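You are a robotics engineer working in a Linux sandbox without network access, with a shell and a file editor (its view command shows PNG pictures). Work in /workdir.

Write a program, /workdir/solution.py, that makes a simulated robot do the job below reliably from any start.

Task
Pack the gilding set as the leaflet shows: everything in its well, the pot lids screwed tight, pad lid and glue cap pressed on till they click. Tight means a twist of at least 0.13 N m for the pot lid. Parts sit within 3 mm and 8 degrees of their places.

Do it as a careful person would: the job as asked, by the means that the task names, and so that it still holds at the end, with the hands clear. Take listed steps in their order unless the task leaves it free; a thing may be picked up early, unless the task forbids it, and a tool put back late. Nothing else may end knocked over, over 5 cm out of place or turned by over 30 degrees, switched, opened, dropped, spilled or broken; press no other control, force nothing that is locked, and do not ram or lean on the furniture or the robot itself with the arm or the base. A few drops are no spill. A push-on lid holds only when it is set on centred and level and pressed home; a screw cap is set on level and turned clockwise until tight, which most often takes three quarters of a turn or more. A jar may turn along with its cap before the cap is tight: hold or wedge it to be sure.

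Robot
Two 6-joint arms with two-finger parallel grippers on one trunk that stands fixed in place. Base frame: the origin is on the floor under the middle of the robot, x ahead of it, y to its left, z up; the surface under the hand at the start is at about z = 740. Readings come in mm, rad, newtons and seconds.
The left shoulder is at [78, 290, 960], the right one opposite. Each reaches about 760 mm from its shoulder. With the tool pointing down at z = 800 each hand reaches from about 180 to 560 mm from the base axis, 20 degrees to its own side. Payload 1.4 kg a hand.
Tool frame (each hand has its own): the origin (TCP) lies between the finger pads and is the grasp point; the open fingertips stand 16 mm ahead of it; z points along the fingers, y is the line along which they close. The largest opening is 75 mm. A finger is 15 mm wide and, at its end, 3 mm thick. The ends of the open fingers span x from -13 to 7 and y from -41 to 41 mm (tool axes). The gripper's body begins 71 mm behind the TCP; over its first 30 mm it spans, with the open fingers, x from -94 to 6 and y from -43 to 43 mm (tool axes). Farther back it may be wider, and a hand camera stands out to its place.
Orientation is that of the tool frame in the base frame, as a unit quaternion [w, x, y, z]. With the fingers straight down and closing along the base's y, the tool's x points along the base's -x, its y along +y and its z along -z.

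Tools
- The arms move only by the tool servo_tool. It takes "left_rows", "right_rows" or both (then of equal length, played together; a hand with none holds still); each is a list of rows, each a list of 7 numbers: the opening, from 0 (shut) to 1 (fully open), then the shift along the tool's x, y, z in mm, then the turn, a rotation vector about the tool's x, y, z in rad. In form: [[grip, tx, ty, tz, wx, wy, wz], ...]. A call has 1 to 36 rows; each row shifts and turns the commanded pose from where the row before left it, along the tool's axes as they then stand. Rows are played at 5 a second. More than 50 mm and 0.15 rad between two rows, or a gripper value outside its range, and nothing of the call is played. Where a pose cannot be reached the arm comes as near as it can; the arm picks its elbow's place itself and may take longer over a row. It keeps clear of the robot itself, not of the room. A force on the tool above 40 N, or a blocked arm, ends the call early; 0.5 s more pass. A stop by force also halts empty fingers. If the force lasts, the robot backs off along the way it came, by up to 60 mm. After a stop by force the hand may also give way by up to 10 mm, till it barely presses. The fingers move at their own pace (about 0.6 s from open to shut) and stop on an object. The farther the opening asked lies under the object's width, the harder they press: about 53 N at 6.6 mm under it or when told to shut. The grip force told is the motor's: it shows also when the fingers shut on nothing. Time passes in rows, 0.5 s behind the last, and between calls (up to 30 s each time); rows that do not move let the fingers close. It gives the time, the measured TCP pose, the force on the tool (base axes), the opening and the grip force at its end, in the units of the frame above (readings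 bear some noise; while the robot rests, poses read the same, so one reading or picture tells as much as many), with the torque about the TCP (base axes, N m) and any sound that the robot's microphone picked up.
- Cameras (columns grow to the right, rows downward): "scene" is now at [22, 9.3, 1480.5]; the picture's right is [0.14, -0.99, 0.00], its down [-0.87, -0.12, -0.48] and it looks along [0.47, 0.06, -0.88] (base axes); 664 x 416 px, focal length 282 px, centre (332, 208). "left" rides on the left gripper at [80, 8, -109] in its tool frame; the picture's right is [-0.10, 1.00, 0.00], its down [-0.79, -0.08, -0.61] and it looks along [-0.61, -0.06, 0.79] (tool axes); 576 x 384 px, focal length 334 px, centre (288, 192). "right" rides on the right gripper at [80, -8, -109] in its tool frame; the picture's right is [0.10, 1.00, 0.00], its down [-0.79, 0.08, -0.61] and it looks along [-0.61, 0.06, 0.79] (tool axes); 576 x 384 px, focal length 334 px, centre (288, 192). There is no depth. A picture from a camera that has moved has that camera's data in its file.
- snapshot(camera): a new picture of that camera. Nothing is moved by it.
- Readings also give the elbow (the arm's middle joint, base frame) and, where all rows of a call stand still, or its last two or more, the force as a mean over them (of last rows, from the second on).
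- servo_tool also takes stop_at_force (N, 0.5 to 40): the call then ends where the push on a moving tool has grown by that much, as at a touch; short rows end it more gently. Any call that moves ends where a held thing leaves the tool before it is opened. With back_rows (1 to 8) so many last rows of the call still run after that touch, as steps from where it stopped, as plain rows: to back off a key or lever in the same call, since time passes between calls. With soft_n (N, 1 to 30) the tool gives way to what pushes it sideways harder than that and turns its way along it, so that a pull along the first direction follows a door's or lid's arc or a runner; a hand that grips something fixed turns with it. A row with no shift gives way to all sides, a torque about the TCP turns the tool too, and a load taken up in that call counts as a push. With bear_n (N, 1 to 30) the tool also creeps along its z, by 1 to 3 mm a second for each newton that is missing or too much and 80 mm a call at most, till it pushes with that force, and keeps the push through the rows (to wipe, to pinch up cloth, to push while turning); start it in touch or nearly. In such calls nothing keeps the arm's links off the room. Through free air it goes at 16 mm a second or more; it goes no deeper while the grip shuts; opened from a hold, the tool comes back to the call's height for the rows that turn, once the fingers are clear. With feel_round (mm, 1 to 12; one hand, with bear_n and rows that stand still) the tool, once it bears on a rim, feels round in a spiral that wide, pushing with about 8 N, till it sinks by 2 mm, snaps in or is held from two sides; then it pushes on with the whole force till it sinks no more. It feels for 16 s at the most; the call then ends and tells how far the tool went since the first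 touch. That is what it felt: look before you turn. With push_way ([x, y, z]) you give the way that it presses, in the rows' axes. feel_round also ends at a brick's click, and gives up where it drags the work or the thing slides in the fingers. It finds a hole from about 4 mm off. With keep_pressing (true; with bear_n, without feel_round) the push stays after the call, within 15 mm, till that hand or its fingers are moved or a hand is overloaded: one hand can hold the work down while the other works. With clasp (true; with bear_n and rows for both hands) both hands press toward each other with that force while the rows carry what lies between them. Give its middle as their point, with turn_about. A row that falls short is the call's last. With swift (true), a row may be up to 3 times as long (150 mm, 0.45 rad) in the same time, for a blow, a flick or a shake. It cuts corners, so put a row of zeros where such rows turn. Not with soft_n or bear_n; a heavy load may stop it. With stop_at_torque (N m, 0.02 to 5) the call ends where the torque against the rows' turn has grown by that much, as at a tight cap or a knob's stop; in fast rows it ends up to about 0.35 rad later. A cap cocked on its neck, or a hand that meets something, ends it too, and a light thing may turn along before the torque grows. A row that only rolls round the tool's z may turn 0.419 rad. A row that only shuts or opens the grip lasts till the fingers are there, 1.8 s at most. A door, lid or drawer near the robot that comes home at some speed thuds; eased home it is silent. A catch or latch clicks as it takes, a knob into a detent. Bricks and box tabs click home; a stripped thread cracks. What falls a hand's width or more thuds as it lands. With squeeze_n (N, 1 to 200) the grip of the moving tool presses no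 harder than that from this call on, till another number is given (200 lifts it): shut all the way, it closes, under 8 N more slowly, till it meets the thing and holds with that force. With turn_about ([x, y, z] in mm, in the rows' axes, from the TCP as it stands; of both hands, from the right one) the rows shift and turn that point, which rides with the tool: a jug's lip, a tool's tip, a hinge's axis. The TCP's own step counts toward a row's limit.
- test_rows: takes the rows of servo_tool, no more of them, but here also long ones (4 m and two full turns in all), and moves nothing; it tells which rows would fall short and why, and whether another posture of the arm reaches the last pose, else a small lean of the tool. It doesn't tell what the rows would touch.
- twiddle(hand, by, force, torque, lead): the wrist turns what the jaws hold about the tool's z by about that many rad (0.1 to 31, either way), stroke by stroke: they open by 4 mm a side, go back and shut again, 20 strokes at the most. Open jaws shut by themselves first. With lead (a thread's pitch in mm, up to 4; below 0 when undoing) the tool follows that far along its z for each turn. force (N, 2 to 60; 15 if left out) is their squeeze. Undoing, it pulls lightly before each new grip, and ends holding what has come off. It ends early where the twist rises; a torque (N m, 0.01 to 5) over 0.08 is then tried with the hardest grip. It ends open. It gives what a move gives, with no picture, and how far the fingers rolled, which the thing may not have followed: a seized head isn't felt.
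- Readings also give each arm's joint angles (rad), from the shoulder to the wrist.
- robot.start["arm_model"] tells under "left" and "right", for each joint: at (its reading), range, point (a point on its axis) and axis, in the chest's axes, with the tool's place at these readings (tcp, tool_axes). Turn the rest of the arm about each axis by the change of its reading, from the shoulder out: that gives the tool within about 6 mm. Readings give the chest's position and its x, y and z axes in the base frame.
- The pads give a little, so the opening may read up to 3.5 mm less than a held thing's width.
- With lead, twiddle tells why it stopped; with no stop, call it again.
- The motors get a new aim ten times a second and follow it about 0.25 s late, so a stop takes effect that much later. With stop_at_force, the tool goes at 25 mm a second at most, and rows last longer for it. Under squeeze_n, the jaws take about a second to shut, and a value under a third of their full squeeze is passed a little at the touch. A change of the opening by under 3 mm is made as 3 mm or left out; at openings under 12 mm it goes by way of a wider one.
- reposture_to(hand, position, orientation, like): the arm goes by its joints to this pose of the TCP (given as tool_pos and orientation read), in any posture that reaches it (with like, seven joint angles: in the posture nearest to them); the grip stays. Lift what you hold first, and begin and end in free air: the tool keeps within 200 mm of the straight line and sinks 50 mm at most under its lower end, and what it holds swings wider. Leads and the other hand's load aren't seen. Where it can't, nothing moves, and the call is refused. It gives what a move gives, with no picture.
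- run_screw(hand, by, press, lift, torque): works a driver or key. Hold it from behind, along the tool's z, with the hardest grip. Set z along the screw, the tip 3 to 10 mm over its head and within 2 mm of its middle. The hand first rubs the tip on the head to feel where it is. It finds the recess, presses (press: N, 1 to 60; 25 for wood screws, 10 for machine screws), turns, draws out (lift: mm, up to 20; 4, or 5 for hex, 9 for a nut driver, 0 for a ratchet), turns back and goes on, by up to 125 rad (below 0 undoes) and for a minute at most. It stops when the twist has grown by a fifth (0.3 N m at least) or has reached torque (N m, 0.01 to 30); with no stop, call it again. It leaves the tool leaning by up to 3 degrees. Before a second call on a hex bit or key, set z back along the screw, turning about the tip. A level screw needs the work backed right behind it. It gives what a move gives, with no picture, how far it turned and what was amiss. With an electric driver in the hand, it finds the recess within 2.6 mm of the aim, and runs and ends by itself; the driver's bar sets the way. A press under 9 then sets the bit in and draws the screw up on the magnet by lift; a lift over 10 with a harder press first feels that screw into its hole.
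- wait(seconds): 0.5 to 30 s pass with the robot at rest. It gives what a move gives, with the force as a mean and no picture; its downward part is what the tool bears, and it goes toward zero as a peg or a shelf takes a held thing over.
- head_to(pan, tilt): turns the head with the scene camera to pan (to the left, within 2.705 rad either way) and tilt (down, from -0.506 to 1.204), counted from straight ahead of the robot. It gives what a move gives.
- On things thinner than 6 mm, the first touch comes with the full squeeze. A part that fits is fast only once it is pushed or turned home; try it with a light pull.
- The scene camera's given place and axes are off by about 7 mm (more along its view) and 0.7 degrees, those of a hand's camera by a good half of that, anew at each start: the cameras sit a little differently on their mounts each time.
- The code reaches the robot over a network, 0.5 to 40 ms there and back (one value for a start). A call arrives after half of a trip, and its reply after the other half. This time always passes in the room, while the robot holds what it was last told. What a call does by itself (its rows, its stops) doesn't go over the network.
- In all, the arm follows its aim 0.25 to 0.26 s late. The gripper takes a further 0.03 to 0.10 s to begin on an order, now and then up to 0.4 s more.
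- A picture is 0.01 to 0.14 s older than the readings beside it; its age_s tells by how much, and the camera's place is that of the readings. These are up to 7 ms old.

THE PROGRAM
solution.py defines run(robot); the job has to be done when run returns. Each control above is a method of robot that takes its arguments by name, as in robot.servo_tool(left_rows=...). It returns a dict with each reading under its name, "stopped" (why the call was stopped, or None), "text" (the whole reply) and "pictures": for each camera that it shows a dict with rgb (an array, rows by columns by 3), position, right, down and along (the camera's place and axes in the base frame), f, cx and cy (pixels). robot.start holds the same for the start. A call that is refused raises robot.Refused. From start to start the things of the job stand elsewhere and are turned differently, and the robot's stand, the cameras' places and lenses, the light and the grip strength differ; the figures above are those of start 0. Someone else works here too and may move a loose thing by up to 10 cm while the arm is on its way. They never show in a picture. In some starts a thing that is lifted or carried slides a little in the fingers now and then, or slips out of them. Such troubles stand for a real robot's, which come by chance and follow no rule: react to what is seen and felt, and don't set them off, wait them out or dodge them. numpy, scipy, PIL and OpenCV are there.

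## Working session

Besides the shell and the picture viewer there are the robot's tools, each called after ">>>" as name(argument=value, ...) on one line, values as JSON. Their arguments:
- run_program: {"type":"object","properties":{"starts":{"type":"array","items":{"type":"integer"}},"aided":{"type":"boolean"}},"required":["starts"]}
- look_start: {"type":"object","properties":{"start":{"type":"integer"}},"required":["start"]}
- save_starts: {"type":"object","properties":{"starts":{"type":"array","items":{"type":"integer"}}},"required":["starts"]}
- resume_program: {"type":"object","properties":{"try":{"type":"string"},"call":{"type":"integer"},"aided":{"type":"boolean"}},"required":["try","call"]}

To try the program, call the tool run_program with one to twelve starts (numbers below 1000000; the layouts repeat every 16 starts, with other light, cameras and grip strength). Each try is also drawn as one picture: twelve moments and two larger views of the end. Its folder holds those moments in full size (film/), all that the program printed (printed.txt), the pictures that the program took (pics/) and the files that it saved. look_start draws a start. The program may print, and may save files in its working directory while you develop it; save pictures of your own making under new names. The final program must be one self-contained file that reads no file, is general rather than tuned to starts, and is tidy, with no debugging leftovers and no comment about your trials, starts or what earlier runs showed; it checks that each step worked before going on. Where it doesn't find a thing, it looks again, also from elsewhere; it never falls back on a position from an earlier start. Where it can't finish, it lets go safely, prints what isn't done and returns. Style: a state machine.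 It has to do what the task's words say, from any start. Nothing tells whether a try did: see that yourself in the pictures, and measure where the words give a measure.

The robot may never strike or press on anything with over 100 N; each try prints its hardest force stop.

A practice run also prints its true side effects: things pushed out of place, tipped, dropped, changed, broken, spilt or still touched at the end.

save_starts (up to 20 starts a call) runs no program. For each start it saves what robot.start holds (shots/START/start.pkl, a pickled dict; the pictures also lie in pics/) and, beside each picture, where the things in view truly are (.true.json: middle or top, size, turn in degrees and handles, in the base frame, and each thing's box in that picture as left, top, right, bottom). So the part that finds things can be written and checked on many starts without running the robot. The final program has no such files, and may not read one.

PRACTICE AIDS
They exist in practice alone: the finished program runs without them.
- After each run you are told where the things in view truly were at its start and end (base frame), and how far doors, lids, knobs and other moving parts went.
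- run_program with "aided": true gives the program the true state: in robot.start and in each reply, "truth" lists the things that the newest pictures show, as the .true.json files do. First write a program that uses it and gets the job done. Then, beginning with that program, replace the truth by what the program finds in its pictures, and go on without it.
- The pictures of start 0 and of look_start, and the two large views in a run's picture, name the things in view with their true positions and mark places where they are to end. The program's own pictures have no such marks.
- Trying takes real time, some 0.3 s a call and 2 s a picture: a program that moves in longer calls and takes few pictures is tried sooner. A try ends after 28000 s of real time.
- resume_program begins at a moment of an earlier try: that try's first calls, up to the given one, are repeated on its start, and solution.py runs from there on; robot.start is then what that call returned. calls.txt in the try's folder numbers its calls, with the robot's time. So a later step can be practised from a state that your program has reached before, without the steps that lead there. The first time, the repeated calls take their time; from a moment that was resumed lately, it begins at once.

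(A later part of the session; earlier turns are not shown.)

```bash
sed -n 1010,1420p /workdir/solution.py
```

```text
    score = view.edge_maps[(directions[:, None, None], *window(pixels))].mean(0)
    if kind.colour != "clear":
        score *= 0.3 + view.maps[kind.colour][window(inner_pixels(kind.patch_in(view, pose)))].mean(0)
    row, column = np.unravel_index(score.argmax(), score.shape)
    return score.max(), slide_to(view, pose, plane, centre, pixel + steps[[column, row]])


def clear_lid_spots(room, view):
    """Pixels at which thin bright lines form a square of the pad lid's size."""
    pale = cv2.GaussianBlur(view.rgb.min(2), (0, 0), 0.8)
    lines = np.clip(pale / (cv2.medianBlur(np.clip(pale, 0, 255).astype(np.uint8), 9) + 10.0) - 0.96, 0, 0.12)
    x, y = np.meshgrid(*[np.arange(-240, 240, 1.25)] * 2)
    points = np.stack([x, y, np.full(x.shape, 11.5)], -1) + view.on_level(view.centre * [1, 0.6], BOARD_TOP)
    plan = sample((lines * cv2.erode(view.open, np.ones((7, 7)))).astype(np.float32), view.project(points))
    best = np.zeros(plan.shape, np.float32)
    for turn in np.arange(12) * np.pi / 24:
        sides = []
        for quarter in range(4):
            side = apply(spin(2, turn + quarter * np.pi / 2), [(17, -14, 0), (17, 14, 0)])[:, :2] / 1.25 + 20
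            stroke = cv2.line(np.zeros((41, 41), np.float32), *(side * 16).astype(int), 1.0, 2, cv2.LINE_8, 4)
            sides.append(cv2.filter2D(plan, -1, stroke / stroke.sum()))
        best = np.maximum(best, np.sort(sides, axis=0)[:2].mean(0))
    rows, columns = np.nonzero((best == cv2.dilate(best, np.ones((25, 25)))) & (best > 0.008))
    spots = [points[rows[i], columns[i]] for i in np.argsort(-best[rows, columns])]
    return [view.project(spot) for spot in spots if room.in_the_open(spot, view.pose[:3, 3])][:8]


def weighed(room, sighting):
    """The sighting, rated down if it has the part rest in an unusual or impossible way."""
    weight = {STIFF: 1.0, SLOPING: 0.97, LOOSE: 0.85}[sighting.freedom]
    weight *= 0.85 if lean(sighting.pose) > 1 and sighting.kind.name != "cap" else 1
    weight *= 0.8 if sighting.freedom == STIFF and not room.bears(sighting) else 1
    weight *= 0.75 if freedom_of(sighting) != STIFF and room.is_flat(sighting.middle) else 1
    weight *= 0.4 if room.cuts_tray(sighting) else 1
    return Sighting(sighting.kind, sighting.pose, weight * sighting.rating, weight * sighting.evidence, sighting.freedom)


def best_sighting(room, view, kind, pixel):
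    """The best fit of one kind near a pixel."""
    standing, lying = POSTURES[kind.name]
    planes = room.supports(view.on_level(pixel, BOARD_TOP + kind.patch[:, 2].mean()))
    fits = []
    for postures in (standing, lying):
        if fits and kind.name != "cap" and max(fit.rating for fit in fits) > CERTAIN:
            break
        for plane in (plane for plane in planes if postures is standing or not lean(plane)):
            guesses = sorted((scan(view, kind, plane, posture, pixel) for posture in postures), key=lambda guess: -guess[0])
            for _, pose in guesses[:2]:
                fit = sight(view, kind, pose, SLOPING if lean(plane) else STIFF)
                fits.append(weighed(room, fit))
                if fit.rating > 0.3:
                    fits += [weighed(room, sight(view, kind, fit.pose @ turn, fit.freedom, 1.5)) for turn in quarter_turns(kind)[1:]]
    return max(fits, key=lambda fit: fit.evidence)


def spot_parts(room, view, kinds, known, wanted=lambda spot: True):
    """Sightings of some kinds at the wanted spots, leaving out what the known parts account for."""
    eye, sightings = view.pose[:3, 3], []
    for colour in sorted({kind.colour for kind in kinds}, key=lambda colour: (colour == "clear", colour)):
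        if colour == "clear":
            seeds = [(pixel, None) for pixel in clear_lid_spots(room, view)]
        else:
            seeds = [(centroid(patch), patch) for patch in patches(view, colour)[:40]]
        for pixel, patch in seeds:
            spot = view.on_level(pixel, BOARD_TOP + 12)
            if not (wanted(spot) and room.in_the_open(spot, eye)):
                continue
            for kind in (kind for kind in kinds if kind.colour == colour):
                usual = cv2.contourArea(kind.patch_in(view, shift(*spot - 12 * UP))) + 20
                settled = known + [sighting for sighting in sightings if sighting.rating > CERTAIN]
                if ((patch is None or 0.15 < cv2.contourArea(patch) / usual < 2.6)
                        and not any(part.covers(eye, view.rays(pixel)) for part in settled)):
                    sightings.append(best_sighting(room, view, kind, pixel))
    return sightings


def sort_out(sightings, known=()):
    """The best sightings that neither overlap nor make more parts of a kind than the set has."""
    parts = list(known)
    for sighting in sorted(sightings, key=lambda sighting: -sighting.rating):
        if (sighting.rating > PLAUSIBLE and all(norm(sighting.middle - part.middle) > 23 for part in parts)
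                and sum(part.kind is sighting.kind for part in parts) < COUNTS[sighting.kind.name]):
            parts.append(sighting)
    return parts[len(known):]


def hollowness(view, cap):
    """Above zero if the cap's underside shows as a dark hole in a lighter ring, below zero if as an even disc."""
    hole, ring = (np.median(sample(view.rgb[..., 2], view.project(apply(cap, np.vstack([circle(radius) for radius in radii])))))
                  for radii in ((1.5, 3, 4.2), (6.9,)))
    return np.clip(0.82 - hole / (ring + 1), -0.2, 0.4)


# ------------------------------------------------------------------------------------------------- the arms

FULL_OPENING = 75.0
NO_PUSH = np.zeros(6)
NO_LOAD = np.zeros((0, 3))
TRAY_COLOUR = np.array([135.0, 92.0, 167.0])
HAND_CORNERS = np.array([*itertools.product([-96, 7], [-55, 55], [-50, -66]), *itertools.product([-92, 7], [-44, 44], [-106]),
                         *itertools.product([100], [-26, 26], [-108, -135]), (0, -32, 16), (0, 32, 16), (-50, -45, -25), (-50, 45, -25),
                         *circle(36, -170, 4) + [-44, 0, 0]], float)
ARCHES = np.array([[0, -1.0, 0, 1.0, 0, 0], [0, 0, -1.0, 1.0, 0, 0]])  # the joints' ways of raising the hand without tilting it
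HEADROOM = 12.0
MOST_LAG = np.array([16, 16, 20, 0.06, 0.06, 0.06])


class Mishap(Exception):
    """Something did not go as it should."""


def reach_margin(side, poses):
    """How far reported poses lie inside the arm's reach and ranges and off the robot's body; 1 is a safe distance."""
    joints = solve_joints(side, poses)
    inside = np.minimum(joints - JOINT_RANGE[:, 0], JOINT_RANGE[:, 1] - joints).min(-1)
    corners = apply(poses, HAND_CORNERS)
    stand = (abs(corners) - STAND).max(-1).min(-1)
    mast = norm(corners[..., :2], axis=-1).min(-1)
    beside = apply(inv(link_frames(side, joints)[1]) @ poses, HAND_CORNERS)
    beside[..., 2] -= np.clip(beside[..., 2], 0, UPPER_ARM)
    upper_arm = norm(beside, axis=-1).min(-1)
    return np.min([inside / 0.07, (stand - 3) / 7, (mast - 80) / 10, (upper_arm - 60) / 12], axis=0)


def white_balance(view):
    return TRAY_COLOUR / np.median(view.rgb[bright_purple(view)], axis=0)


def heard_click(reply):
    return any(line.startswith("heard") and ("snap" in line or "click" in line) for line in reply["text"].splitlines())


def wrench(force=(0, 0, 0), torque=(0, 0, 0)):
    return np.array([*force, *torque], float)


class Arm:
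    """One arm with its gripper and camera; all poses given to it are true poses in the world."""

    def __init__(self, robot, hand):
        self.robot, self.hand, self.side = robot, hand, SIDES[hand]
        self.errors = ArmErrors(self.side)
        self.mount = nominal_mount(self.side)
        self.balance = np.ones(3)
        self.play = np.zeros(6)   # on which side of its backlash each joint lies
        self.drift = np.zeros(6)  # what the latest look at the tray adds to the learnt errors
        self.lag = np.zeros(6)    # by how much the joints trail their command in free air
        self.pushing = False
        self.clicked = False
        self.read(robot.start)
        self.command = self.reported
        self.grip = min(self.opening, FULL_OPENING)
        self.reported_mount = inv(self.reported) @ camera_pose(robot.start["pictures"][hand])

    def read(self, reply):
        w, x, y, z = reply[f"{self.hand}_orientation"]
        self.reported = frame(Rotation.from_quat([x, y, z, w]).as_matrix(), reply[f"{self.hand}_tool_pos"])
        self.opening = reply[f"{self.hand}_grip_width"]
        self.torque = np.array(reply[f"{self.hand}_wrist_torque"])

    @property
    def pose(self):
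        return nudged(self.errors.true_pose(self.reported, self.play), self.drift)

    def to_reported(self, pose):
        return self.errors.reported_pose(nudged(pose, -self.drift), self.play)

    def margin(self, poses):
        return reach_margin(self.side, poses @ inv(self.errors.true_pose(poses)) @ poses)

    def joints(self, reported):
        return solve_joints(self.side, np.asarray(reported))

    def follow(self, commands, pace=45.0, rest=0, **options):
        """Plays rows through the commanded poses, `pace` mm a row at most."""
        path = [self.command]
        for command in commands:
            path += between(path[-1], command, pace, min(pace / 120, 0.14))
        turns = np.diff(self.joints(path), axis=0)
        path += path[-1:] * rest
        steps = inv(path[:-1]) @ np.array(path[1:])
        grip = np.full(len(steps), self.grip / FULL_OPENING)
        rows = np.column_stack([grip, steps[:, :3, 3], rotation_vector(steps)]).round(6).tolist()
        before = self.joints(self.reported)
        for first in range(0, len(rows), 36):
            reply = self.robot.servo_tool(**{f"{self.hand}_rows": rows[first:first + 36]}, **options)
            self.clicked |= heard_click(reply)
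            if reply["stopped"]:
                break
        self.read(reply)
        self.command = self.reported if reply["stopped"] else path[-1]
        turns[-1] += self.joints(self.reported) - before - turns.sum(0)
        for turn in turns:
            self.play = np.clip(self.play + turn / 0.002, -1, 1)
        if reply["stopped"]:
            raise Mishap(reply["stopped"])

    def straighten(self):
        """Puts the arm, in free air, back into its usual posture and its command in step with its pose."""
        joints = np.clip(self.joints(raised(self.reported, 15)), *(JOINT_RANGE + [0.1, -0.1]).T)
        pose = link_frames(self.side, joints)[-1]
        x, y, z, w = Rotation.from_matrix(pose[:3, :3]).as_quat().tolist()
        self.read(self.robot.reposture_to(hand=self.hand, position=pose[:3, 3].tolist(), orientation=[w, x, y, z],
                                          like=np.insert(joints, 2, 0).tolist()))
        self.command, self.pushing = pose, False

    def note_lag(self):
        if not self.pushing:
            self.lag = self.joints(self.command) - self.joints(self.reported)

    def move(self, target, pace=15.0):
        """Goes straight to a pose through free air."""
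        self.note_lag()
        self.push([(pose, NO_PUSH) for pose in between(self.pose, target, pace, min(pace / 120, 0.14))], pace=1.2 * pace)
        self.pushing = False

    def push(self, stages, point=(0, 0, 0), pace=10.0, rest=1, **options):
        """Goes through (pose, wrench) stages, bending the soft joints so that a point of the tool gives the wrench."""
        joints = np.clip(self.joints(self.to_reported(np.array([pose for pose, _ in stages]))), *JOINT_RANGE.T)
        bends = [joint_torques(self.side, angles, point, load) / JOINT_STIFFNESS for angles, (_, load) in zip(joints, stages)]
        self.pushing = True
        self.follow(link_frames(self.side, joints + self.lag + bends)[-1], pace, rest, **options)

    def settle(self, target, tolerance=1.0, tries=4):
        """Corrects the tool's pose till it is near the target."""
        for _ in range(tries):
            error = gap(self.pose, target)
            if norm(error[:2]) < tolerance and abs(error[2]) < 1.5 * tolerance and norm(error[3:]) < 0.012 * tolerance:
                break
            self.move(nudged(self.pose, 0.8 * error), pace=8)
        if norm(gap(self.pose, target)[:3]) > tolerance + 6:
            raise Mishap("the hand does not get to its place")

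    def outer_points(self, load):
        return np.vstack([hand_points(self.opening), hand_points(self.grip), load])

    def hover(self, pose, heights, load=NO_LOAD, least=10.0):
        """The lowest pose over a given one from which the hand can travel on."""
        poses = np.array([raised(pose, height) for height in np.arange(least, 130, 4)])
        return poses[np.argmax(clearance(widened(heights, 12), poses, self.outer_points(load)) > HEADROOM + 2)]

    def rise(self, heights, least, load=NO_LOAD):
        self.move(self.hover(self.pose, heights, load, least), pace=12)

    def arch(self, start, end, heights, load):
        """Joint angles along a way that rises just enough to clear the height map, or None."""
        line, lifts, roomy = np.linspace(start, end, 60), np.arange(0, 0.65, 0.025), widened(heights, 12)
        limits, points = (JOINT_RANGE + [0.03, -0.03]).T, self.outer_points(load)
        for upward in ARCHES:
            poses = link_frames(self.side, np.clip(line[:, None] + lifts[:, None] * upward, *limits))[-1]
            free = (clearance(roomy, self.errors.true_pose(poses), points) > HEADROOM) & (reach_margin(self.side, poses) > 0.3)
            needed = maximum_filter1d(free.argmax(1), 9)
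            lift = np.max(lifts[needed] - 0.012 * abs(np.arange(60) - np.arange(60)[:, None]), axis=1)
            top = np.clip(line + lift[:, None] * upward, *limits)
            joints = np.vstack([np.linspace(start, top[0], 20), top, np.linspace(top[-1], end, 20)])
            margins = reach_margin(self.side, link_frames(self.side, joints)[-1])
            if free[np.arange(60), needed].all() and margins.min() >= min(margins[0], margins[-1], 0.3) - 0.1:
                return joints
        return None

    def way(self, target, heights, load=NO_LOAD):
        """Joint angles from here to a pose, clear of the height map with the hand and its load, or None."""
        start, end = self.joints([self.command, self.to_reported(target)])
        ways = [self.arch(start, end, heights, load)]
        if ways[0] is None:
            middle = [(start[0] + end[0]) / 2, 0.2, 1.6, 1.2, np.pi / 2, (start[5] + end[5]) / 2]
            ways = [self.arch(start, middle, heights, load), self.arch(middle, end, heights, load)]
        return None if any(way is None for way in ways) else np.vstack(ways)

    def travel(self, target, heights, load=NO_LOAD, pace=36.0):
        """Goes joint by joint to a pose, starting and stopping gently."""
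        for _ in range(2):
            if norm(gap(self.command, self.reported) / MOST_LAG) > 1:
                self.straighten()
            self.drift, self.pushing = np.zeros(6), False
            joints = self.way(target, heights, load)
            if joints is None:
                raise Mishap("no clear way")
            path = link_frames(self.side, joints)[-1]
            steps = gap(path[:-1], path[1:])
            run = np.append(0, np.cumsum(np.maximum(norm(steps[:, :3], axis=1) / pace, norm(steps[:, 3:], axis=1) / 0.13)))
            share = np.linspace(0, 1, int(1.3 * run[-1]) + 3)[1:]
            marks = run[-1] * (share - 0.3 * np.sin(2 * np.pi * share) / (2 * np.pi))
            self.follow(link_frames(self.side, np.column_stack([np.interp(marks, run, angles) for angles in joints.T]))[-1], rest=1)
            if norm(gap(self.pose, target)[:3]) < 22:
                return
        raise Mishap("the hand did not arrive")

    def set_grip(self, opening, squeeze=200):
        self.grip = float(np.clip(opening, 0, FULL_OPENING))
        self.follow([self.command], rest=3 if squeeze < 200 else 1, squeeze_n=squeeze)

    def snapshot(self):
        picture = self.robot.snapshot(camera=self.hand)["pictures"][self.hand]
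        self.reported = camera_pose(picture) @ inv(self.reported_mount)
        self.last_picture = picture
        return picture

    def look(self):
        return self.view_of(self.snapshot())

    def view_of(self, picture):
        return View(picture, self.pose @ self.mount, self.balance, gripper_cover(picture, self.side, self.mount, self.opening))

    def usable(self, poses, heights):
        """Those of the poses that the hand can travel to."""
        poses = poses[clearance(widened(heights, 12), poses, hand_points(FULL_OPENING)) > HEADROOM + 4]
        return poses[self.margin(poses) > 2]

    def viewpoints(self, target, distance, heights, dip=0.3):
        """Tool poses from which the camera sees a point `dip` beyond its picture's middle."""
        yaw, pitch, bank = np.meshgrid(np.radians(np.arange(-180, 180, 15)), np.radians(np.arange(-40, 31, 10)),
                                       np.radians([-15, 0, 15]))
        poses = spin(2, yaw.ravel()) @ spin(1, pitch.ravel()) @ spin(0, bank.ravel()) @ FINGERS_DOWN
        poses[:, :3, 3] = target - place_of(poses, place_of(self.mount, distance * unit(np.array([0, -dip, 1]))))
        return self.usable(poses, heights)

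    def coverage(self, poses, points):
        """How well the camera would show each point from each tool pose, with the fingers shut (0 to 1)."""
        picture = self.last_picture
        free = (~gripper_cover(picture, self.side, self.mount, 0)).astype(np.float32)
        free = cv2.erode(free, np.ones((61, 61)), borderValue=0)
        cameras = poses @ self.mount
        local = apply(inv(cameras), points)
        pixels = local[..., :2] / np.maximum(local[..., 2:], 5) * picture["f"] + [picture["cx"], picture["cy"]]
        distance = norm(local, axis=-1)
        slant = np.arccos((cameras[:, None, 2, 3] - points[:, 2]) / distance)
        shown = free[np.clip(pixels[..., 1], 0, free.shape[0] - 1).astype(int), np.clip(pixels[..., 0], 0, free.shape[1] - 1).astype(int)]
        return shown * ramp(distance, 500, 310) * (0.4 + 0.6 * ramp(slant, 0.25, 0.5)) * ramp(slant, 1.15, 0.9)


# ---------------------------------------------------------------------------------------------------- planning

YAWS = spin(2, np.arange(24) * np.pi / 12)
PITCHES = np.radians([0] + [sign * angle for sign in (-1, 1) for angle in (10, 20, 30, 38, 45, 52, 60, 68, 80, 90, 100, 115, 128, 138)])
REACH_IN, LET_GO = 15.0, 7.0  # how much wider than a part the fingers open
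TRANSFER_COST, MAKESHIFT_COST = 2.5, 4.0
SKEW, SKEW_OPENING = np.radians(25), 6.0
STROKE_STEP = np.radians(10)


def pad_depth(kind):
    """How far along the tool's z a part is held."""
    return 13.0 if kind.name == "cap" else 11.0


def grip_pose(kind, pitch, height):
    """The tool in a part's frame, closing along y, with the lowest corner of its fingertips at a height."""
    depth = pad_depth(kind)
    return shift(z=height + (16 - depth) * np.cos(pitch) + 6 * abs(np.sin(pitch))) @ spin(1, pitch) @ FINGERS_DOWN @ shift(z=-depth)


def lengthwise_grips(kind):
    """Makeshift grips on the two ends of a sponge or the cap."""
    turns = {"sponge": spin(2, np.pi / 2) @ spin(1, PITCHES),
             "cap": spin(0, np.pi * np.array([0.5, 0.5, -0.5, -0.5])) @ spin(1, np.radians([0, 7.5, 0, 7.5]))}
    return shift(*kind.middle) @ turns.get(kind.name, np.zeros((0, 4, 4))) @ FINGERS_DOWN @ shift(z=-13)


def squared_up(part):
    """A round part's pose, turned about its axis till its x is level; any other part's pose as it is."""
    if part.kind.symmetry != ROUND or lean(part.pose) < 0.1:
        return part.pose
    axis = part.pose[:3, 2]
    level = unit(np.cross(UP, axis))
    return frame(np.array([level, np.cross(axis, level), axis]).T, part.pose[:3, 3])


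@dataclass
class Transfer:
    """One carry: the arm, its pose in the part's frame, its opening on the part and before, and where the part is put."""
    arm: Arm
    grasp: np.ndarray
    width: float
    opening: float
    target: np.ndarray
    final: bool


class Planner:
    """Finds the cheapest chain of carries that takes a part to its goal, setting it down between them if need be."""

    def __init__(self, bench, heights, part, whim, varied):
        """A varied planner tries grips that lie between the usual ones."""
        self.arms, self.room, self.random, self.part, self.whim = bench.arms, bench.room, bench.random, part, whim
        self.heights, self.roomy = heights, widened(heights, 6)
        kind = part.kind
        tip, turn, lift, skew = varied * self.random.uniform([-0.07, 0, 0, -0.2], [0.07, 0.26, 2, 0.26])
        self.lying, self.skew = lean(part.pose) > 1, SKEW + skew
        self.alike = YAWS[::24 // kind.symmetry] @ spin(2, turn if kind.symmetry == ROUND else 0)
        styles = list(itertools.product(quarter_turns(kind), kind.grip_heights,
                                        PITCHES if self.lying else PITCHES[abs(PITCHES) < 1.2]))
        ends = lengthwise_grips(kind)
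        self.grips = np.array([*(face @ grip_pose(kind, pitch + tip, height + lift) for face, height, pitch in styles), *ends])
        self.makeshift = np.arange(len(self.grips)) >= len(styles)
        self.widths = np.where(self.makeshift, kind.size.max(), kind.width)
        self.grip_costs = np.array([0.4 * kind.grip_heights.index(height) for _, height, _ in styles] + [MAKESHIFT_COST] * len(ends))

    def costs(self, places, spare, least=0.5):
        """What it costs to hold the part, by place, turn that looks the same, arm and grip; endless where it can't be."""
        poses = places[:, None, None] @ self.alike[:, None] @ self.grips
        costs = np.empty((len(self.arms),) + poses.shape[:3])
        for width in set(self.widths):
            costs[..., self.widths == width] = self.pose_costs(poses[:, :, self.widths == width], width + spare, least)
        return np.moveaxis(costs + self.whim * self.random.random(costs.shape), 0, 2)

    def pose_costs(self, poses, opening, least):
        points = hand_points(opening)
        clear = (poses[..., 2, 2] < -0.3) & (abs(poses[..., 2, 1]) < 0.6)
        clear[clear] = clearance(self.heights, poses[clear], points) > least
        chosen = poses[clear]
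```

```bash
sed -n 1420,1880p /workdir/solution.py
```

```text
        chosen = poses[clear]
        costs = np.full((len(self.arms),) + clear.shape, np.inf)
        if len(chosen):
            common = ((np.arccos(np.minimum(-chosen[:, 2, 2], 1)) / 0.7) ** 2 + 3 * chosen[:, 2, 1] ** 2
                      + 1.5 * ramp(clearance(self.roomy, chosen, points), least, least - 4))
            for index, arm in enumerate(self.arms):
                margin = np.minimum(arm.margin(chosen), arm.margin(raised(chosen, 60)))
                unseen = clearance(self.heights, chosen, np.linspace((0, 0, 11), arm.mount[:3, 3], 24)[3:]) < 3
                costs[index][clear] = np.where(margin > 1, common + 1.5 * ramp(margin, 3.5, 1) + 4 * unseen, np.inf)
        return costs

    def rests(self):
        """Poses in which the part can be set down on the board: standing, or lying as it does now."""
        kind, around = self.part.kind, widened(self.heights, 44)
        spots = [place_of(self.room.board, (u, v, 0)) for v in (-120, -85, -20, 45, 110) for u in np.arange(-330, 331, 30)]
        spots = [spot for spot in spots if around[tuple(cells(spot))] <= BOARD_TOP]
        wishes = itertools.product((350, 430), (-260, -170, -60, 40, 140, 250))
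        chosen = {int(np.argmin([norm(spot[:2] - wish) for spot in spots])) for wish in wishes if spots}
        postures = list(YAWS[:24 // kind.symmetry])
        if self.lying:
            side = max(spin(0, np.pi / 2) @ YAWS[::6], key=lambda pose: pose[2, :3] @ self.part.pose[2, :3])
            postures += list(YAWS @ resting(kind, side @ shift(*-kind.middle)))
        return np.array([upright(*spots[index], heading(self.room.tray)) @ posture for index in chosen for posture in postures])

    def plan(self, goal):
        """The first carry of the cheapest chain, or None.  Makeshift grips, the askew ones too, serve only to reach a rest."""
        part, places = self.part, goal[None]
        starts = np.array([shift(*part.middle) @ spin(2, skew) @ shift(*-part.middle) @ part.pose for skew in (0, self.skew, -self.skew)])
        picks = np.concatenate([self.costs(starts[:1], REACH_IN), self.costs(starts[1:], REACH_IN + SKEW_OPENING) + MAKESHIFT_COST])
        picks += self.grip_costs
        if not np.isfinite(picks.min()):
            return None
        puts = np.where(self.makeshift, np.inf, 1.5 * self.costs(places, LET_GO, 0.3))
        direct, by_rest = puts.min((0, 1)), np.full(puts.shape[2:], np.inf)
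        rests = self.rests() if (picks[0] + direct).min() >= picks.min() + direct.min() + TRANSFER_COST else ()
        if len(rests):
            at_rests = self.costs(rests, REACH_IN)
            for _ in range(3):
                onward = (at_rests + np.minimum(direct, by_rest) + self.grip_costs).min((1, 2, 3), keepdims=True)
                by_rest = (at_rests + onward + TRANSFER_COST).min((0, 1))
            places, puts = np.concatenate([places, rests]), np.concatenate([puts, at_rests + onward + TRANSFER_COST])
        totals = picks + np.array([np.minimum(direct, by_rest), by_rest, by_rest])[:, None]
        if not np.isfinite(totals.min()):
            return None
        start, first, arm, grip = np.unravel_index(totals.argmin(), totals.shape)
        puts[0] += np.inf if start else 0
        place, last = np.unravel_index(puts[..., arm, grip].argmin(), puts.shape[:2])
        return Transfer(self.arms[arm], inv(part.pose) @ starts[start] @ self.alike[first] @ self.grips[grip],
                        self.widths[grip], self.widths[grip] + REACH_IN + (SKEW_OPENING if start else 0),
                        places[place] @ self.alike[last] @ inv(self.alike[first]), place == 0)


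def plan_strokes(arms, heights, lid, random, whim):
    """The arm, and its poses from the start to the end of the best clockwise stroke about a lid, or None."""
    kind, best = KINDS["lid"], None
    turns = np.arange(40, -40, -1) * STROKE_STEP
    for arm, pitch in itertools.product(arms, np.radians([0, -10, -20, -30, -38])):
        poses = lid @ spin(2, turns) @ grip_pose(kind, pitch, 4.5)
        good = (arm.margin(poses) > 1.3) & (arm.margin(raised(poses, 45)) > 0.7)
        good &= clearance(heights, poses, hand_points(kind.width + 12)) > 0.5
        good[1:] &= abs(np.diff(arm.joints(poses), axis=0)).max(1) < 0.6
        for fine, run in itertools.groupby(range(len(turns)), good.__getitem__):
            run = list(run)
            rating = min(len(run), 16) + 6 * pitch + 0.02 * len(run) + 2 * whim * random.random()
            if fine and len(run) > 3 and (best is None or rating > best[0]):
                spare = max(len(run) - 16, 0) // 2
                best = rating, arm, poses[run[spare:spare + 16]]
    return best and best[1:]


# ------------------------------------------------------------------------------------------------- the bench

TALLEST_PART = 66.0


class Bench:
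    """What is known of the room and the parts, and the ways of looking at them."""

    def __init__(self, robot):
        self.robot = robot
        self.arms = [Arm(robot, hand) for hand in SIDES]
        self.unparked = list(self.arms)
        self.room = None
        self.parts = []
        self.random = np.random.default_rng(0)

    def heights(self, but=()):
        """The height map of the room and the parts; while parts are unknown, they may be anywhere."""
        if self.room is None:
            return np.full(MAP_SHAPE, BOARD_TOP + TALLEST_PART, np.float32)
        heights = self.room.heights.copy()
        for part in self.parts:
            if part not in but:
                pile(heights, part.corners, part.corners[:, 2].max(), 1.5)
        return heights

    def blind_heights(self):
        return np.maximum(self.heights(), BOARD_TOP + TALLEST_PART)

    def use(self, arm):
        """Makes room for one arm, or for none, by parking the others."""
        for other in [other for other in self.unparked if other is not arm]:
            other.travel(shift(270, 480 * other.side, 1000) @ FINGERS_DOWN, self.heights())
            self.unparked.remove(other)
        self.unparked = [arm] if arm else []
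        return arm

    def approach(self, arm, pose, opening):
        """Takes the empty hand to a pose, if it can at a height that clears any part wherever it may be."""
        self.use(arm).grip = opening
        arm.travel(pose, self.heights() if arm.way(pose, self.blind_heights()) is None else self.blind_heights())

    def find_room(self, pan, tilt):
        """Looks for the tray and the leaflet with the head's camera."""
        self.use(None)
        self.robot.head_to(pan=pan, tilt=tilt)
        picture = self.robot.snapshot(camera="scene")["pictures"]["scene"]
        view = View(picture, camera_pose(picture))
        seen = find_tray(view)
        if seen is None:
            return False
        tray = upright(*seen[:2, 3], TRAY_TOP, heading(seen))
        leaflet = find_leaflet(View(picture, tray @ inv(seen) @ view.pose, white_balance(view)), tray)
        self.room = Room(tray, leaflet)
        return leaflet is not None

    def place_camera(self, arm, view, outline, reaches, spread, enough):
        """Corrects a view's pose by the fixed edges in it; tells whether enough of them were found."""
        tray = self.room.tray
        outline = in_sight(outline, tray, view, self.parts)
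        fit = fit_pose([view], tray, lambda *_: outline, reaches, spread, pivot=place_of(inv(tray), arm.pose[:3, 3]))
        if fit.share < 0.6 or fit.count < enough:
            return False
        view.pose = tray @ inv(fit.pose) @ view.pose
        return True

    def calibrate(self, arm):
        """Measures the hand camera's mount, its colours and the arm's errors; returns the views of the tray."""
        heights = self.blind_heights() + 15
        poses = np.zeros((0, 4, 4))
        for distance in (255, 290, 330, 370):
            if len(poses) < 150:
                poses = np.concatenate([poses, *(arm.viewpoints(place_of(self.room.tray, (u, v, 0)), distance, heights + 10, 0.2)
                                                 for u in (-70, 0, 70) for v in (-20, 30))])
        self.use(arm)
        joints = arm.joints(poses)
        order = [np.argmin(norm(joints - joints.mean(0), axis=1))]
        arm.travel(poses[order[0]], heights)
        shots = []
        for opening in (25, 50, FULL_OPENING):
            arm.set_grip(opening)
            shots.append((arm.snapshot(), arm.opening))
        arm.mount = measure_mount(arm.side, shots)
        arm.balance = white_balance(arm.view_of(shots[-1][0]))
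        views = []
        while len(views) < 9 and len(order) < 15:
            arm.travel(poses[order[-1]], heights)
            view, rough = arm.look(), len(views) < 4
            if rough:
                view.pose = aim_at_tray(view, self.room.tray)
            reaches, spread = ((16, 10, 6, 3, 2, 1.5), [15] * 3 + [0.05] * 3) if rough else ((10, 6, 3, 2, 1.5), [3] * 3 + [0.01] * 3)
            if self.place_camera(arm, view, TRAY_OUTLINE, reaches, spread, 120):
                arm.errors.learn(arm.reported, arm.play, view.pose @ inv(arm.mount))
                views.append(view)
            order.append(np.argmax(norm((joints[:, None] - joints[order]) * [2, 2, 2, 1, 1, 0.6], axis=2).min(1)))
        return views

    def label_colours(self, views):
        """The colour of the label at each pot's well."""
        labels = apply(self.room.tray, [(u + along, LABEL_ROW, 0) for u in POT_WELLS for along in (-7, 0, 7)])
        votes = np.array([sum(sample(view.maps[colour] * view.open, view.project(labels)) for view in views).reshape(4, 3).sum(1)
                          for colour in POT_COLOURS])
        order = max(itertools.permutations(range(4)), key=lambda order: votes[order, range(4)].sum())
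        return [POT_COLOURS[index] for index in order]

    def look(self, arm, with_board=True):
        """A new view from a hand, its pose and the arm's corrected by the tray and the board."""
        view = arm.look()
        outline = TRAY_OUTLINE
        if with_board:
            outline = Outline.join([outline, board_outline(place_of(inv(self.room.tray), view.pose[:3, 3]))])
        view.placed = self.place_camera(arm, view, outline, (12, 6, 3, 2, 1.5), [2] * 3 + [0.007] * 3, 25 if with_board else 50)
        if view.placed:
            arm.drift = gap(arm.errors.true_pose(arm.reported, arm.play), view.pose @ inv(arm.mount))
        return view

    def missing_kinds(self, parts):
        return [kind for name, kind in KINDS.items() if sum(part.kind is kind for part in parts) < COUNTS[name]]

    def survey(self, arm, points, most, on_tray):
        """Looks at some points of the table from several sides and returns the parts that it sights there anew."""
        heights = self.blind_heights()
        low, high = points.min(0) - [230, 170, 0], points.max(0) + [40, 170, 0]
        x, y, z, yaw, pitch, bank = self.random.uniform([*low[:2], 840, -2.6, -0.6, -0.3], [*high[:2], 1010, 2.6, 0.6, 0.3], (5000, 6)).T
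        poses = spin(2, yaw) @ spin(1, pitch) @ spin(0, bank) @ FINGERS_DOWN
        poses[:, :3, 3] = np.column_stack([x, y, z])
        poses = self.use(arm).usable(poses, heights)
        coverage, need, sightings = arm.coverage(poses, points), np.ones(len(points)), []
        arm.set_grip(0)
        for _ in range(most if len(poses) else 0):
            best = np.argmax(coverage @ need)
            need *= 1 - 0.7 * coverage[best]
            arm.travel(poses[best], heights)
            known = self.parts + [sighting for sighting in sort_out(sightings, self.parts) if sighting.rating > CERTAIN]
            sightings += spot_parts(self.room, self.look(arm), self.missing_kinds(known), known,
                                    lambda spot: on_tray or self.room.ground(spot) < TRAY_TOP)
            if not self.missing_kinds(self.parts + [sighting for sighting in sort_out(sightings, self.parts) if sighting.rating > CERTAIN]):
                break
        return sightings

    def table_points(self, arm):
        """Points over the half of the table that is on an arm's side."""
        points = np.array([place_of(self.room.board, (-arm.side * u, v, 0)) for u in range(-20, 500, 30) for v in range(-215, 260, 30)])
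        return np.array([point for point in points if self.room.in_the_open(point, point + 500 * UP)])

    def go_and_see(self, part, slant, avoid=(), along=None):
        """Looks at a part from close by, at a slant, from a side not yet tried and along an axis if one is given."""
        heights, choices = self.heights(), []
        for arm, distance in itertools.product(self.arms, (185, 250)):
            poses = arm.viewpoints(part.middle, distance, heights, 0.25)
            eyes = (poses @ arm.mount)[:, :3, 3]
            ways = unit(eyes - part.middle)
            sight_lines = np.linspace(part.middle + 45 * ways, eyes, 20, axis=1)
            costs = (3 * abs(np.arccos(ways[:, 2]) - slant) + abs(poses[:, 2, 1]) + (distance > 200) + 0.4 * (arm not in self.unparked)
                     + 2 * (clearance(widened(heights, 10), np.eye(4), sight_lines) < 12) + abs(part.middle[1] - 300 * arm.side) / 400
                     + sum(2.5 * ramp(ways @ way, 0.55, 1) for way in avoid))
            if along is not None:
                costs += 3 * (1 - abs(ways @ along))
            choices += zip(costs, itertools.repeat(arm), poses)
        if not choices:
            raise Mishap(f"the {part.kind.name} can't be looked at")
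        _, arm, pose = min(choices, key=lambda choice: choice[0])
        self.approach(arm, pose, FULL_OPENING)
        return self.look(arm)

    def others(self, part):
        """The other parts, without that on which one sits or that sits on it."""
        return [other for other in self.parts if norm((other.middle - part.middle)[:2]) > 12]

    def follow_part(self, view, part, reach, freedom, pose=None):
        """Fits a known part to a new view, starting from its own pose or a given one."""
        part = part if pose is None else Part(part.kind, pose)
        floor = TRAY_TOP if self.room.ground(part.middle) == TRAY_TOP else 0
        near = [other for other in self.others(part) if norm(other.middle - part.middle) < 160]

        def unhidden(outline, pose):
            outline = in_sight(outline, pose, view, near)
            return outline.where(~self.room.hides(apply(pose, outline.points), view.pose[:3, 3], floor))

        starts = [part.pose] + [shift(*offset) @ part.pose for offset in circle(0.6 * reach, corners=4 if reach > 3 else 0)]
        return max((sight(view, part.kind, pose, freedom, min(reach, 4), unhidden) for pose in starts),
                   key=lambda sighting: sighting.evidence)

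    def find_again(self, view, part):
        """The best sighting of a part near its known place, or else anywhere in the view."""
        others = self.others(part)
        sightings = [weighed(self.room, self.follow_part(view, part, 6, freedom_of(part), part.pose @ turn))
                     for turn in quarter_turns(part.kind)]
        sightings += spot_parts(self.room, view, [part.kind], others, lambda spot: norm(spot - part.middle) < 170)
        sightings = [sighting for sighting in sightings if all(norm(sighting.middle - other.middle) > 20 for other in others)]
        if not sightings:
            return None
        best = max(sightings, key=lambda sighting: sighting.evidence)
        loose = weighed(self.room, self.follow_part(view, best, 3, LOOSE)) if best.rating < CERTAIN else best
        best = max(best, loose, key=lambda sighting: sighting.evidence)
        return best if best.rating > PLAUSIBLE else None

    def locate(self, part):
        """Looks at a part from close by, from up to three sides; gives its best rating, or 0 if it is not there."""
        tried, best, best_view = [], None, None
        for _ in range(3):
            view = self.go_and_see(part, 0.6, tried)
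            tried.append(view.way_from(part.middle))
            seen = self.find_again(view, part)
            if seen and (best is None or seen.rating > best.rating):
                best, best_view, part.pose = seen, view, seen.pose
            if best and best.rating > CLEAR and norm(view.project(part.middle) - view.centre) < 190:
                break
        if best and best.freedom != STIFF:
            self.triangulate(part, best_view)
        if best and part.kind.name == "cap" and lean(part.pose) > 1:
            self.find_mouth(part)
        return best.rating if best else 0.0

    def triangulate(self, part, view):
        """Betters the pose of a part that does not rest level by a look from another side."""
        views = [view, self.go_and_see(part, 0.7, [view.way_from(part.middle)])]
        seen = self.follow_part(views[1], part, 6, SLOPING)
        if seen.rating > PLAUSIBLE:
            first, second = (np.eye(3) - 0.96 * np.outer(*[view.way_from(part.middle)] * 2) for view in views)
            start = shift(*np.linalg.solve(first + second, second @ (seen.middle - part.middle))) @ part.pose
            first, second = (self.follow_part(view, part, 2, AT_HEIGHT, start) for view in views)
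            part.pose = nudged(first.pose, gap(first.pose, second.pose) * second.evidence / (first.evidence + second.evidence))

    def find_mouth(self, cap):
        """Looks at the ends of the lying cap, and turns its pose so that the hollow end is its underside."""
        end_over_end, tried, hollow = shift(z=cap.kind.size[2]) @ spin(0, np.pi), [], 0.0
        while len(tried) < (2 if abs(hollow) > 0.15 else 4):
            view = self.go_and_see(cap, 0.95, tried, cap.pose[:3, 2])
            tried.append(view.way_from(cap.middle))
            seen, facing = self.follow_part(view, cap, 4, freedom_of(cap)), tried[-1] @ cap.pose[:3, 2]
            if seen.rating > PLAUSIBLE:
                hollow -= facing * hollowness(view, seen.pose @ end_over_end if facing > 0 else seen.pose)
        if hollow < 0:
            cap.pose = cap.pose @ end_over_end

    def keep_in_sight(self, arm, part, reach):
        """Corrects a part's pose across the hand's line of sight; tells whether it is still there, as far as can be seen."""
        view = self.look(arm)
        seen = self.follow_part(view, part, reach, STIFF)
        if seen.rating > PLAUSIBLE - 0.1:
            ray = view.way_from(seen.middle)
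            part.pose = shift(*ray * (ray @ (part.middle - seen.middle))) @ seen.pose
            return True
        sight_line = np.linspace(part.middle, view.pose[:3, 3], 40)[4:]
        return sample(view.open, view.project(part.middle)) < 0.5 or clearance(widened(self.room.heights, 10), np.eye(4), sight_line) < 3

    def adopt(self, sightings, wary):
        """Takes new sightings among the known parts; gives back those that a closer look leaves in doubt."""
        found = sort_out(sightings, self.parts)
        self.parts += found
        for sighting in found:
            if wary or sighting.rating < CERTAIN:
                sighting.rating = self.locate(sighting)
            if sighting.rating < CLEAR:
                self.parts.remove(sighting)
        return [sighting for sighting in found if sighting not in self.parts]

    def find_missing(self, anew):
        """Surveys the table; parts that are sought anew may also be on the tray."""
        doubtful = []
        for _ in range(3):
            sightings = []
            for arm in sorted(self.arms, key=lambda arm: arm not in self.unparked):
                if self.missing_kinds(self.parts + [seen for seen in sort_out(sightings, self.parts) if seen.rating > CERTAIN]):
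                    sightings += self.survey(arm, self.table_points(arm), 7, anew)
            doubtful += self.adopt(sightings, anew)
        self.parts += sort_out(doubtful, self.parts)

    def find_near(self, point):
        points = np.vstack([circle(radius, BOARD_TOP, 10) + point * [1, 1, 0] for radius in (15, 50, 85, 115)])
        self.adopt(self.survey(max(self.arms, key=lambda arm: arm.side * point[1]), points, 4, True), True)

    def sits_at(self, view, part, goal):
        """Whether a view shows a part at its goal, in any turn that looks the same; None if it does not show it."""
        kind = part.kind
        goal = min(goal @ YAWS[::24 // kind.symmetry], key=lambda pose: norm(gap(pose, part.pose)[3:]))
        there, *turned_round = (self.follow_part(view, part, 1.5, STIFF, goal @ turn) for turn in quarter_turns(kind))
        elsewhere = max((self.follow_part(view, part, 3, LOOSE, pose) for pose in (part.pose, raised(goal, 5), raised(goal, 11))),
                        key=lambda seen: seen.evidence)
        astray = norm(elsewhere.middle - place_of(goal, kind.middle)) > 4 or lean(elsewhere.pose) > 0.12
        rivals = [seen for seen in turned_round if seen.evidence > 1.05 * there.evidence]
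        rivals += [elsewhere] if astray and elsewhere.rating > there.rating + 0.2 else []
        best = max(rivals or [there], key=lambda seen: seen.evidence)
        if best.rating < PLAUSIBLE + (0.07 if best is there else 0):
            return None
        part.pose = goal if best is there else best.pose
        return best is there

    def confirm(self, view, part, goal):
        """Whether a part is at its goal, or None; if the given view does not say so, it is looked at from other sides."""
        tried, verdicts = [], [self.sits_at(view, part, goal)]
        while not verdicts[-1] and len(verdicts) < 4 and verdicts.count(False) < 2:
            tried.append(view.way_from(part.middle))
            view = self.go_and_see(part, 0.7, tried)
            verdicts.append(self.sits_at(view, part, goal))
        return verdicts[-1] or (False if verdicts.count(False) > 1 else None)


# ---------------------------------------------------------------------------------------------------- handling

DIP_TILT = np.radians(8.5)
SET_ON = 5.5  # a round lid that is no higher over its place has found its neck
SECOND_GUESSES = (0.0, 4.0, -6.0, 2.0)  # steps toward the camera, after each attempt to fit a part
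ATTEMPTS = range(len(SECOND_GUESSES))
SNUG, TIGHT, FIRM = 0.14, 0.2, 0.35  # N m as read; TIGHT is the 0.13 that is asked for and the joints' friction


def seated_in_fingers(kind, held):
    """A part's pose in the tool frame, once the shut fingers have centred it and squared it up."""
    across, pinch = held[1, :3], place_of(inv(held), (0, 0, pad_depth(kind)))
    if kind.symmetry == ROUND and abs(across[2]) < 0.7:
        across, pinch = across * [1, 1, 0], pinch * UP
    else:
        across = np.sign(across) * (abs(across) == abs(across).max())
        pinch = np.where(across, kind.middle, pinch)
    turn = np.cross(held[:3, :3] @ unit(across), [0, 1, 0])
    centred = nudged(held @ shift(*pinch), np.append([0, -place_of(held, pinch)[1], 0], turn))
    return centred @ shift(*-pinch)


class Hold:
    """A part in an arm's fingers."""

    def __init__(self, bench, arm, part, width):
        self.bench, self.arm, self.part, self.kind, self.width = bench, arm, part, part.kind, width
        if part.kind.name == "sponge":
            self.kind = sponge_kind(**{"width" if width == part.kind.width else "length": arm.opening})
        self.held = seated_in_fingers(part.kind, inv(arm.pose) @ part.pose)
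        self.origin = self.pose
        self.mishaps = 0
        self.tried_sides = []

    @property
    def pose(self):
        return self.arm.pose @ self.held

    @property
    def load(self):
        return apply(self.held, self.kind.body.corners)

    def tool_for(self, pose):
        return pose @ inv(self.held)

    def watch(self, leeway=1.0):
        """Takes a picture, and from it corrects the arm's pose and the part's place in the fingers.

        A picture tells little of the part's distance, so that changes only when the part is seen to have slid.
        """
        arm, kind = self.arm, self.kind
        self.part.pose = self.pose
        view = self.bench.look(arm)
        guess = self.part.pose = self.pose
        (x, y, z), ray = arm.pose[:3, :3].T, view.way_from(self.part.middle)

        def fit(start, reaches, ways):
            shifts, turns = np.array([0.3 * y, *ways]), np.array([0.004 * x, 0.004 * leeway * y, 0.006 * z])
            return fit_pose([view], start, kind.outline, reaches, block_diag(shifts.T @ shifts, turns.T @ turns), guess, kind.middle)

        best = fit(guess, (3 * leeway, 2, 1.5), [0.6 * leeway * np.cross(y, ray), 0.07 * leeway * ray])
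        usual = USUAL_SHARE.get(kind.name, 0.85)
        moved = norm(place_of(best.pose, kind.middle) - self.part.middle) > 0.9 * leeway
        if moved or best.share < 0.9 * usual:
            down = y * y[2] - UP
            slid = max((fit(shift(*way) @ guess, (8, 4, 2, 1.5), [4 * down, x, z])
                        for way in (0 * x, 4 * down, 8 * down, -4 * down, 4 * x, -4 * x)), key=lambda fit: fit.count)
            if slid.count > (1 if moved else 1.4) * best.count and slid.share > 0.85 * usual:
                best = slid
        self.held = inv(arm.pose) @ best.pose
        self.part.pose = best.pose
        return best

    def carry(self, target, heights, least):
        """Takes the part to some height over a pose."""
        arm = self.arm
        arm.travel(arm.hover(self.tool_for(target), heights, self.load, least), heights, self.load, pace=28)

    def line_up(self, target, steps):
        """Lowers the part to some heights over a pose in turn, looking at it before and after each."""
        for height in steps:
            self.watch()
            self.arm.move(self.tool_for(raised(target, height)), pace=9)
        self.watch()
        self.arm.settle(self.tool_for(raised(target, steps[-1])), 1.2)
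        self.arm.note_lag()

    def push(self, stages, point=(0, 0, 0), pace=4.0, **options):
        """Goes through (pose of the part, force) stages; the force acts at a point of the part."""
        self.arm.push([(self.tool_for(pose), wrench(force)) for pose, force in stages], place_of(self.held, point), pace, **options)

    def wiggle(self, pose, down, sideways):
```

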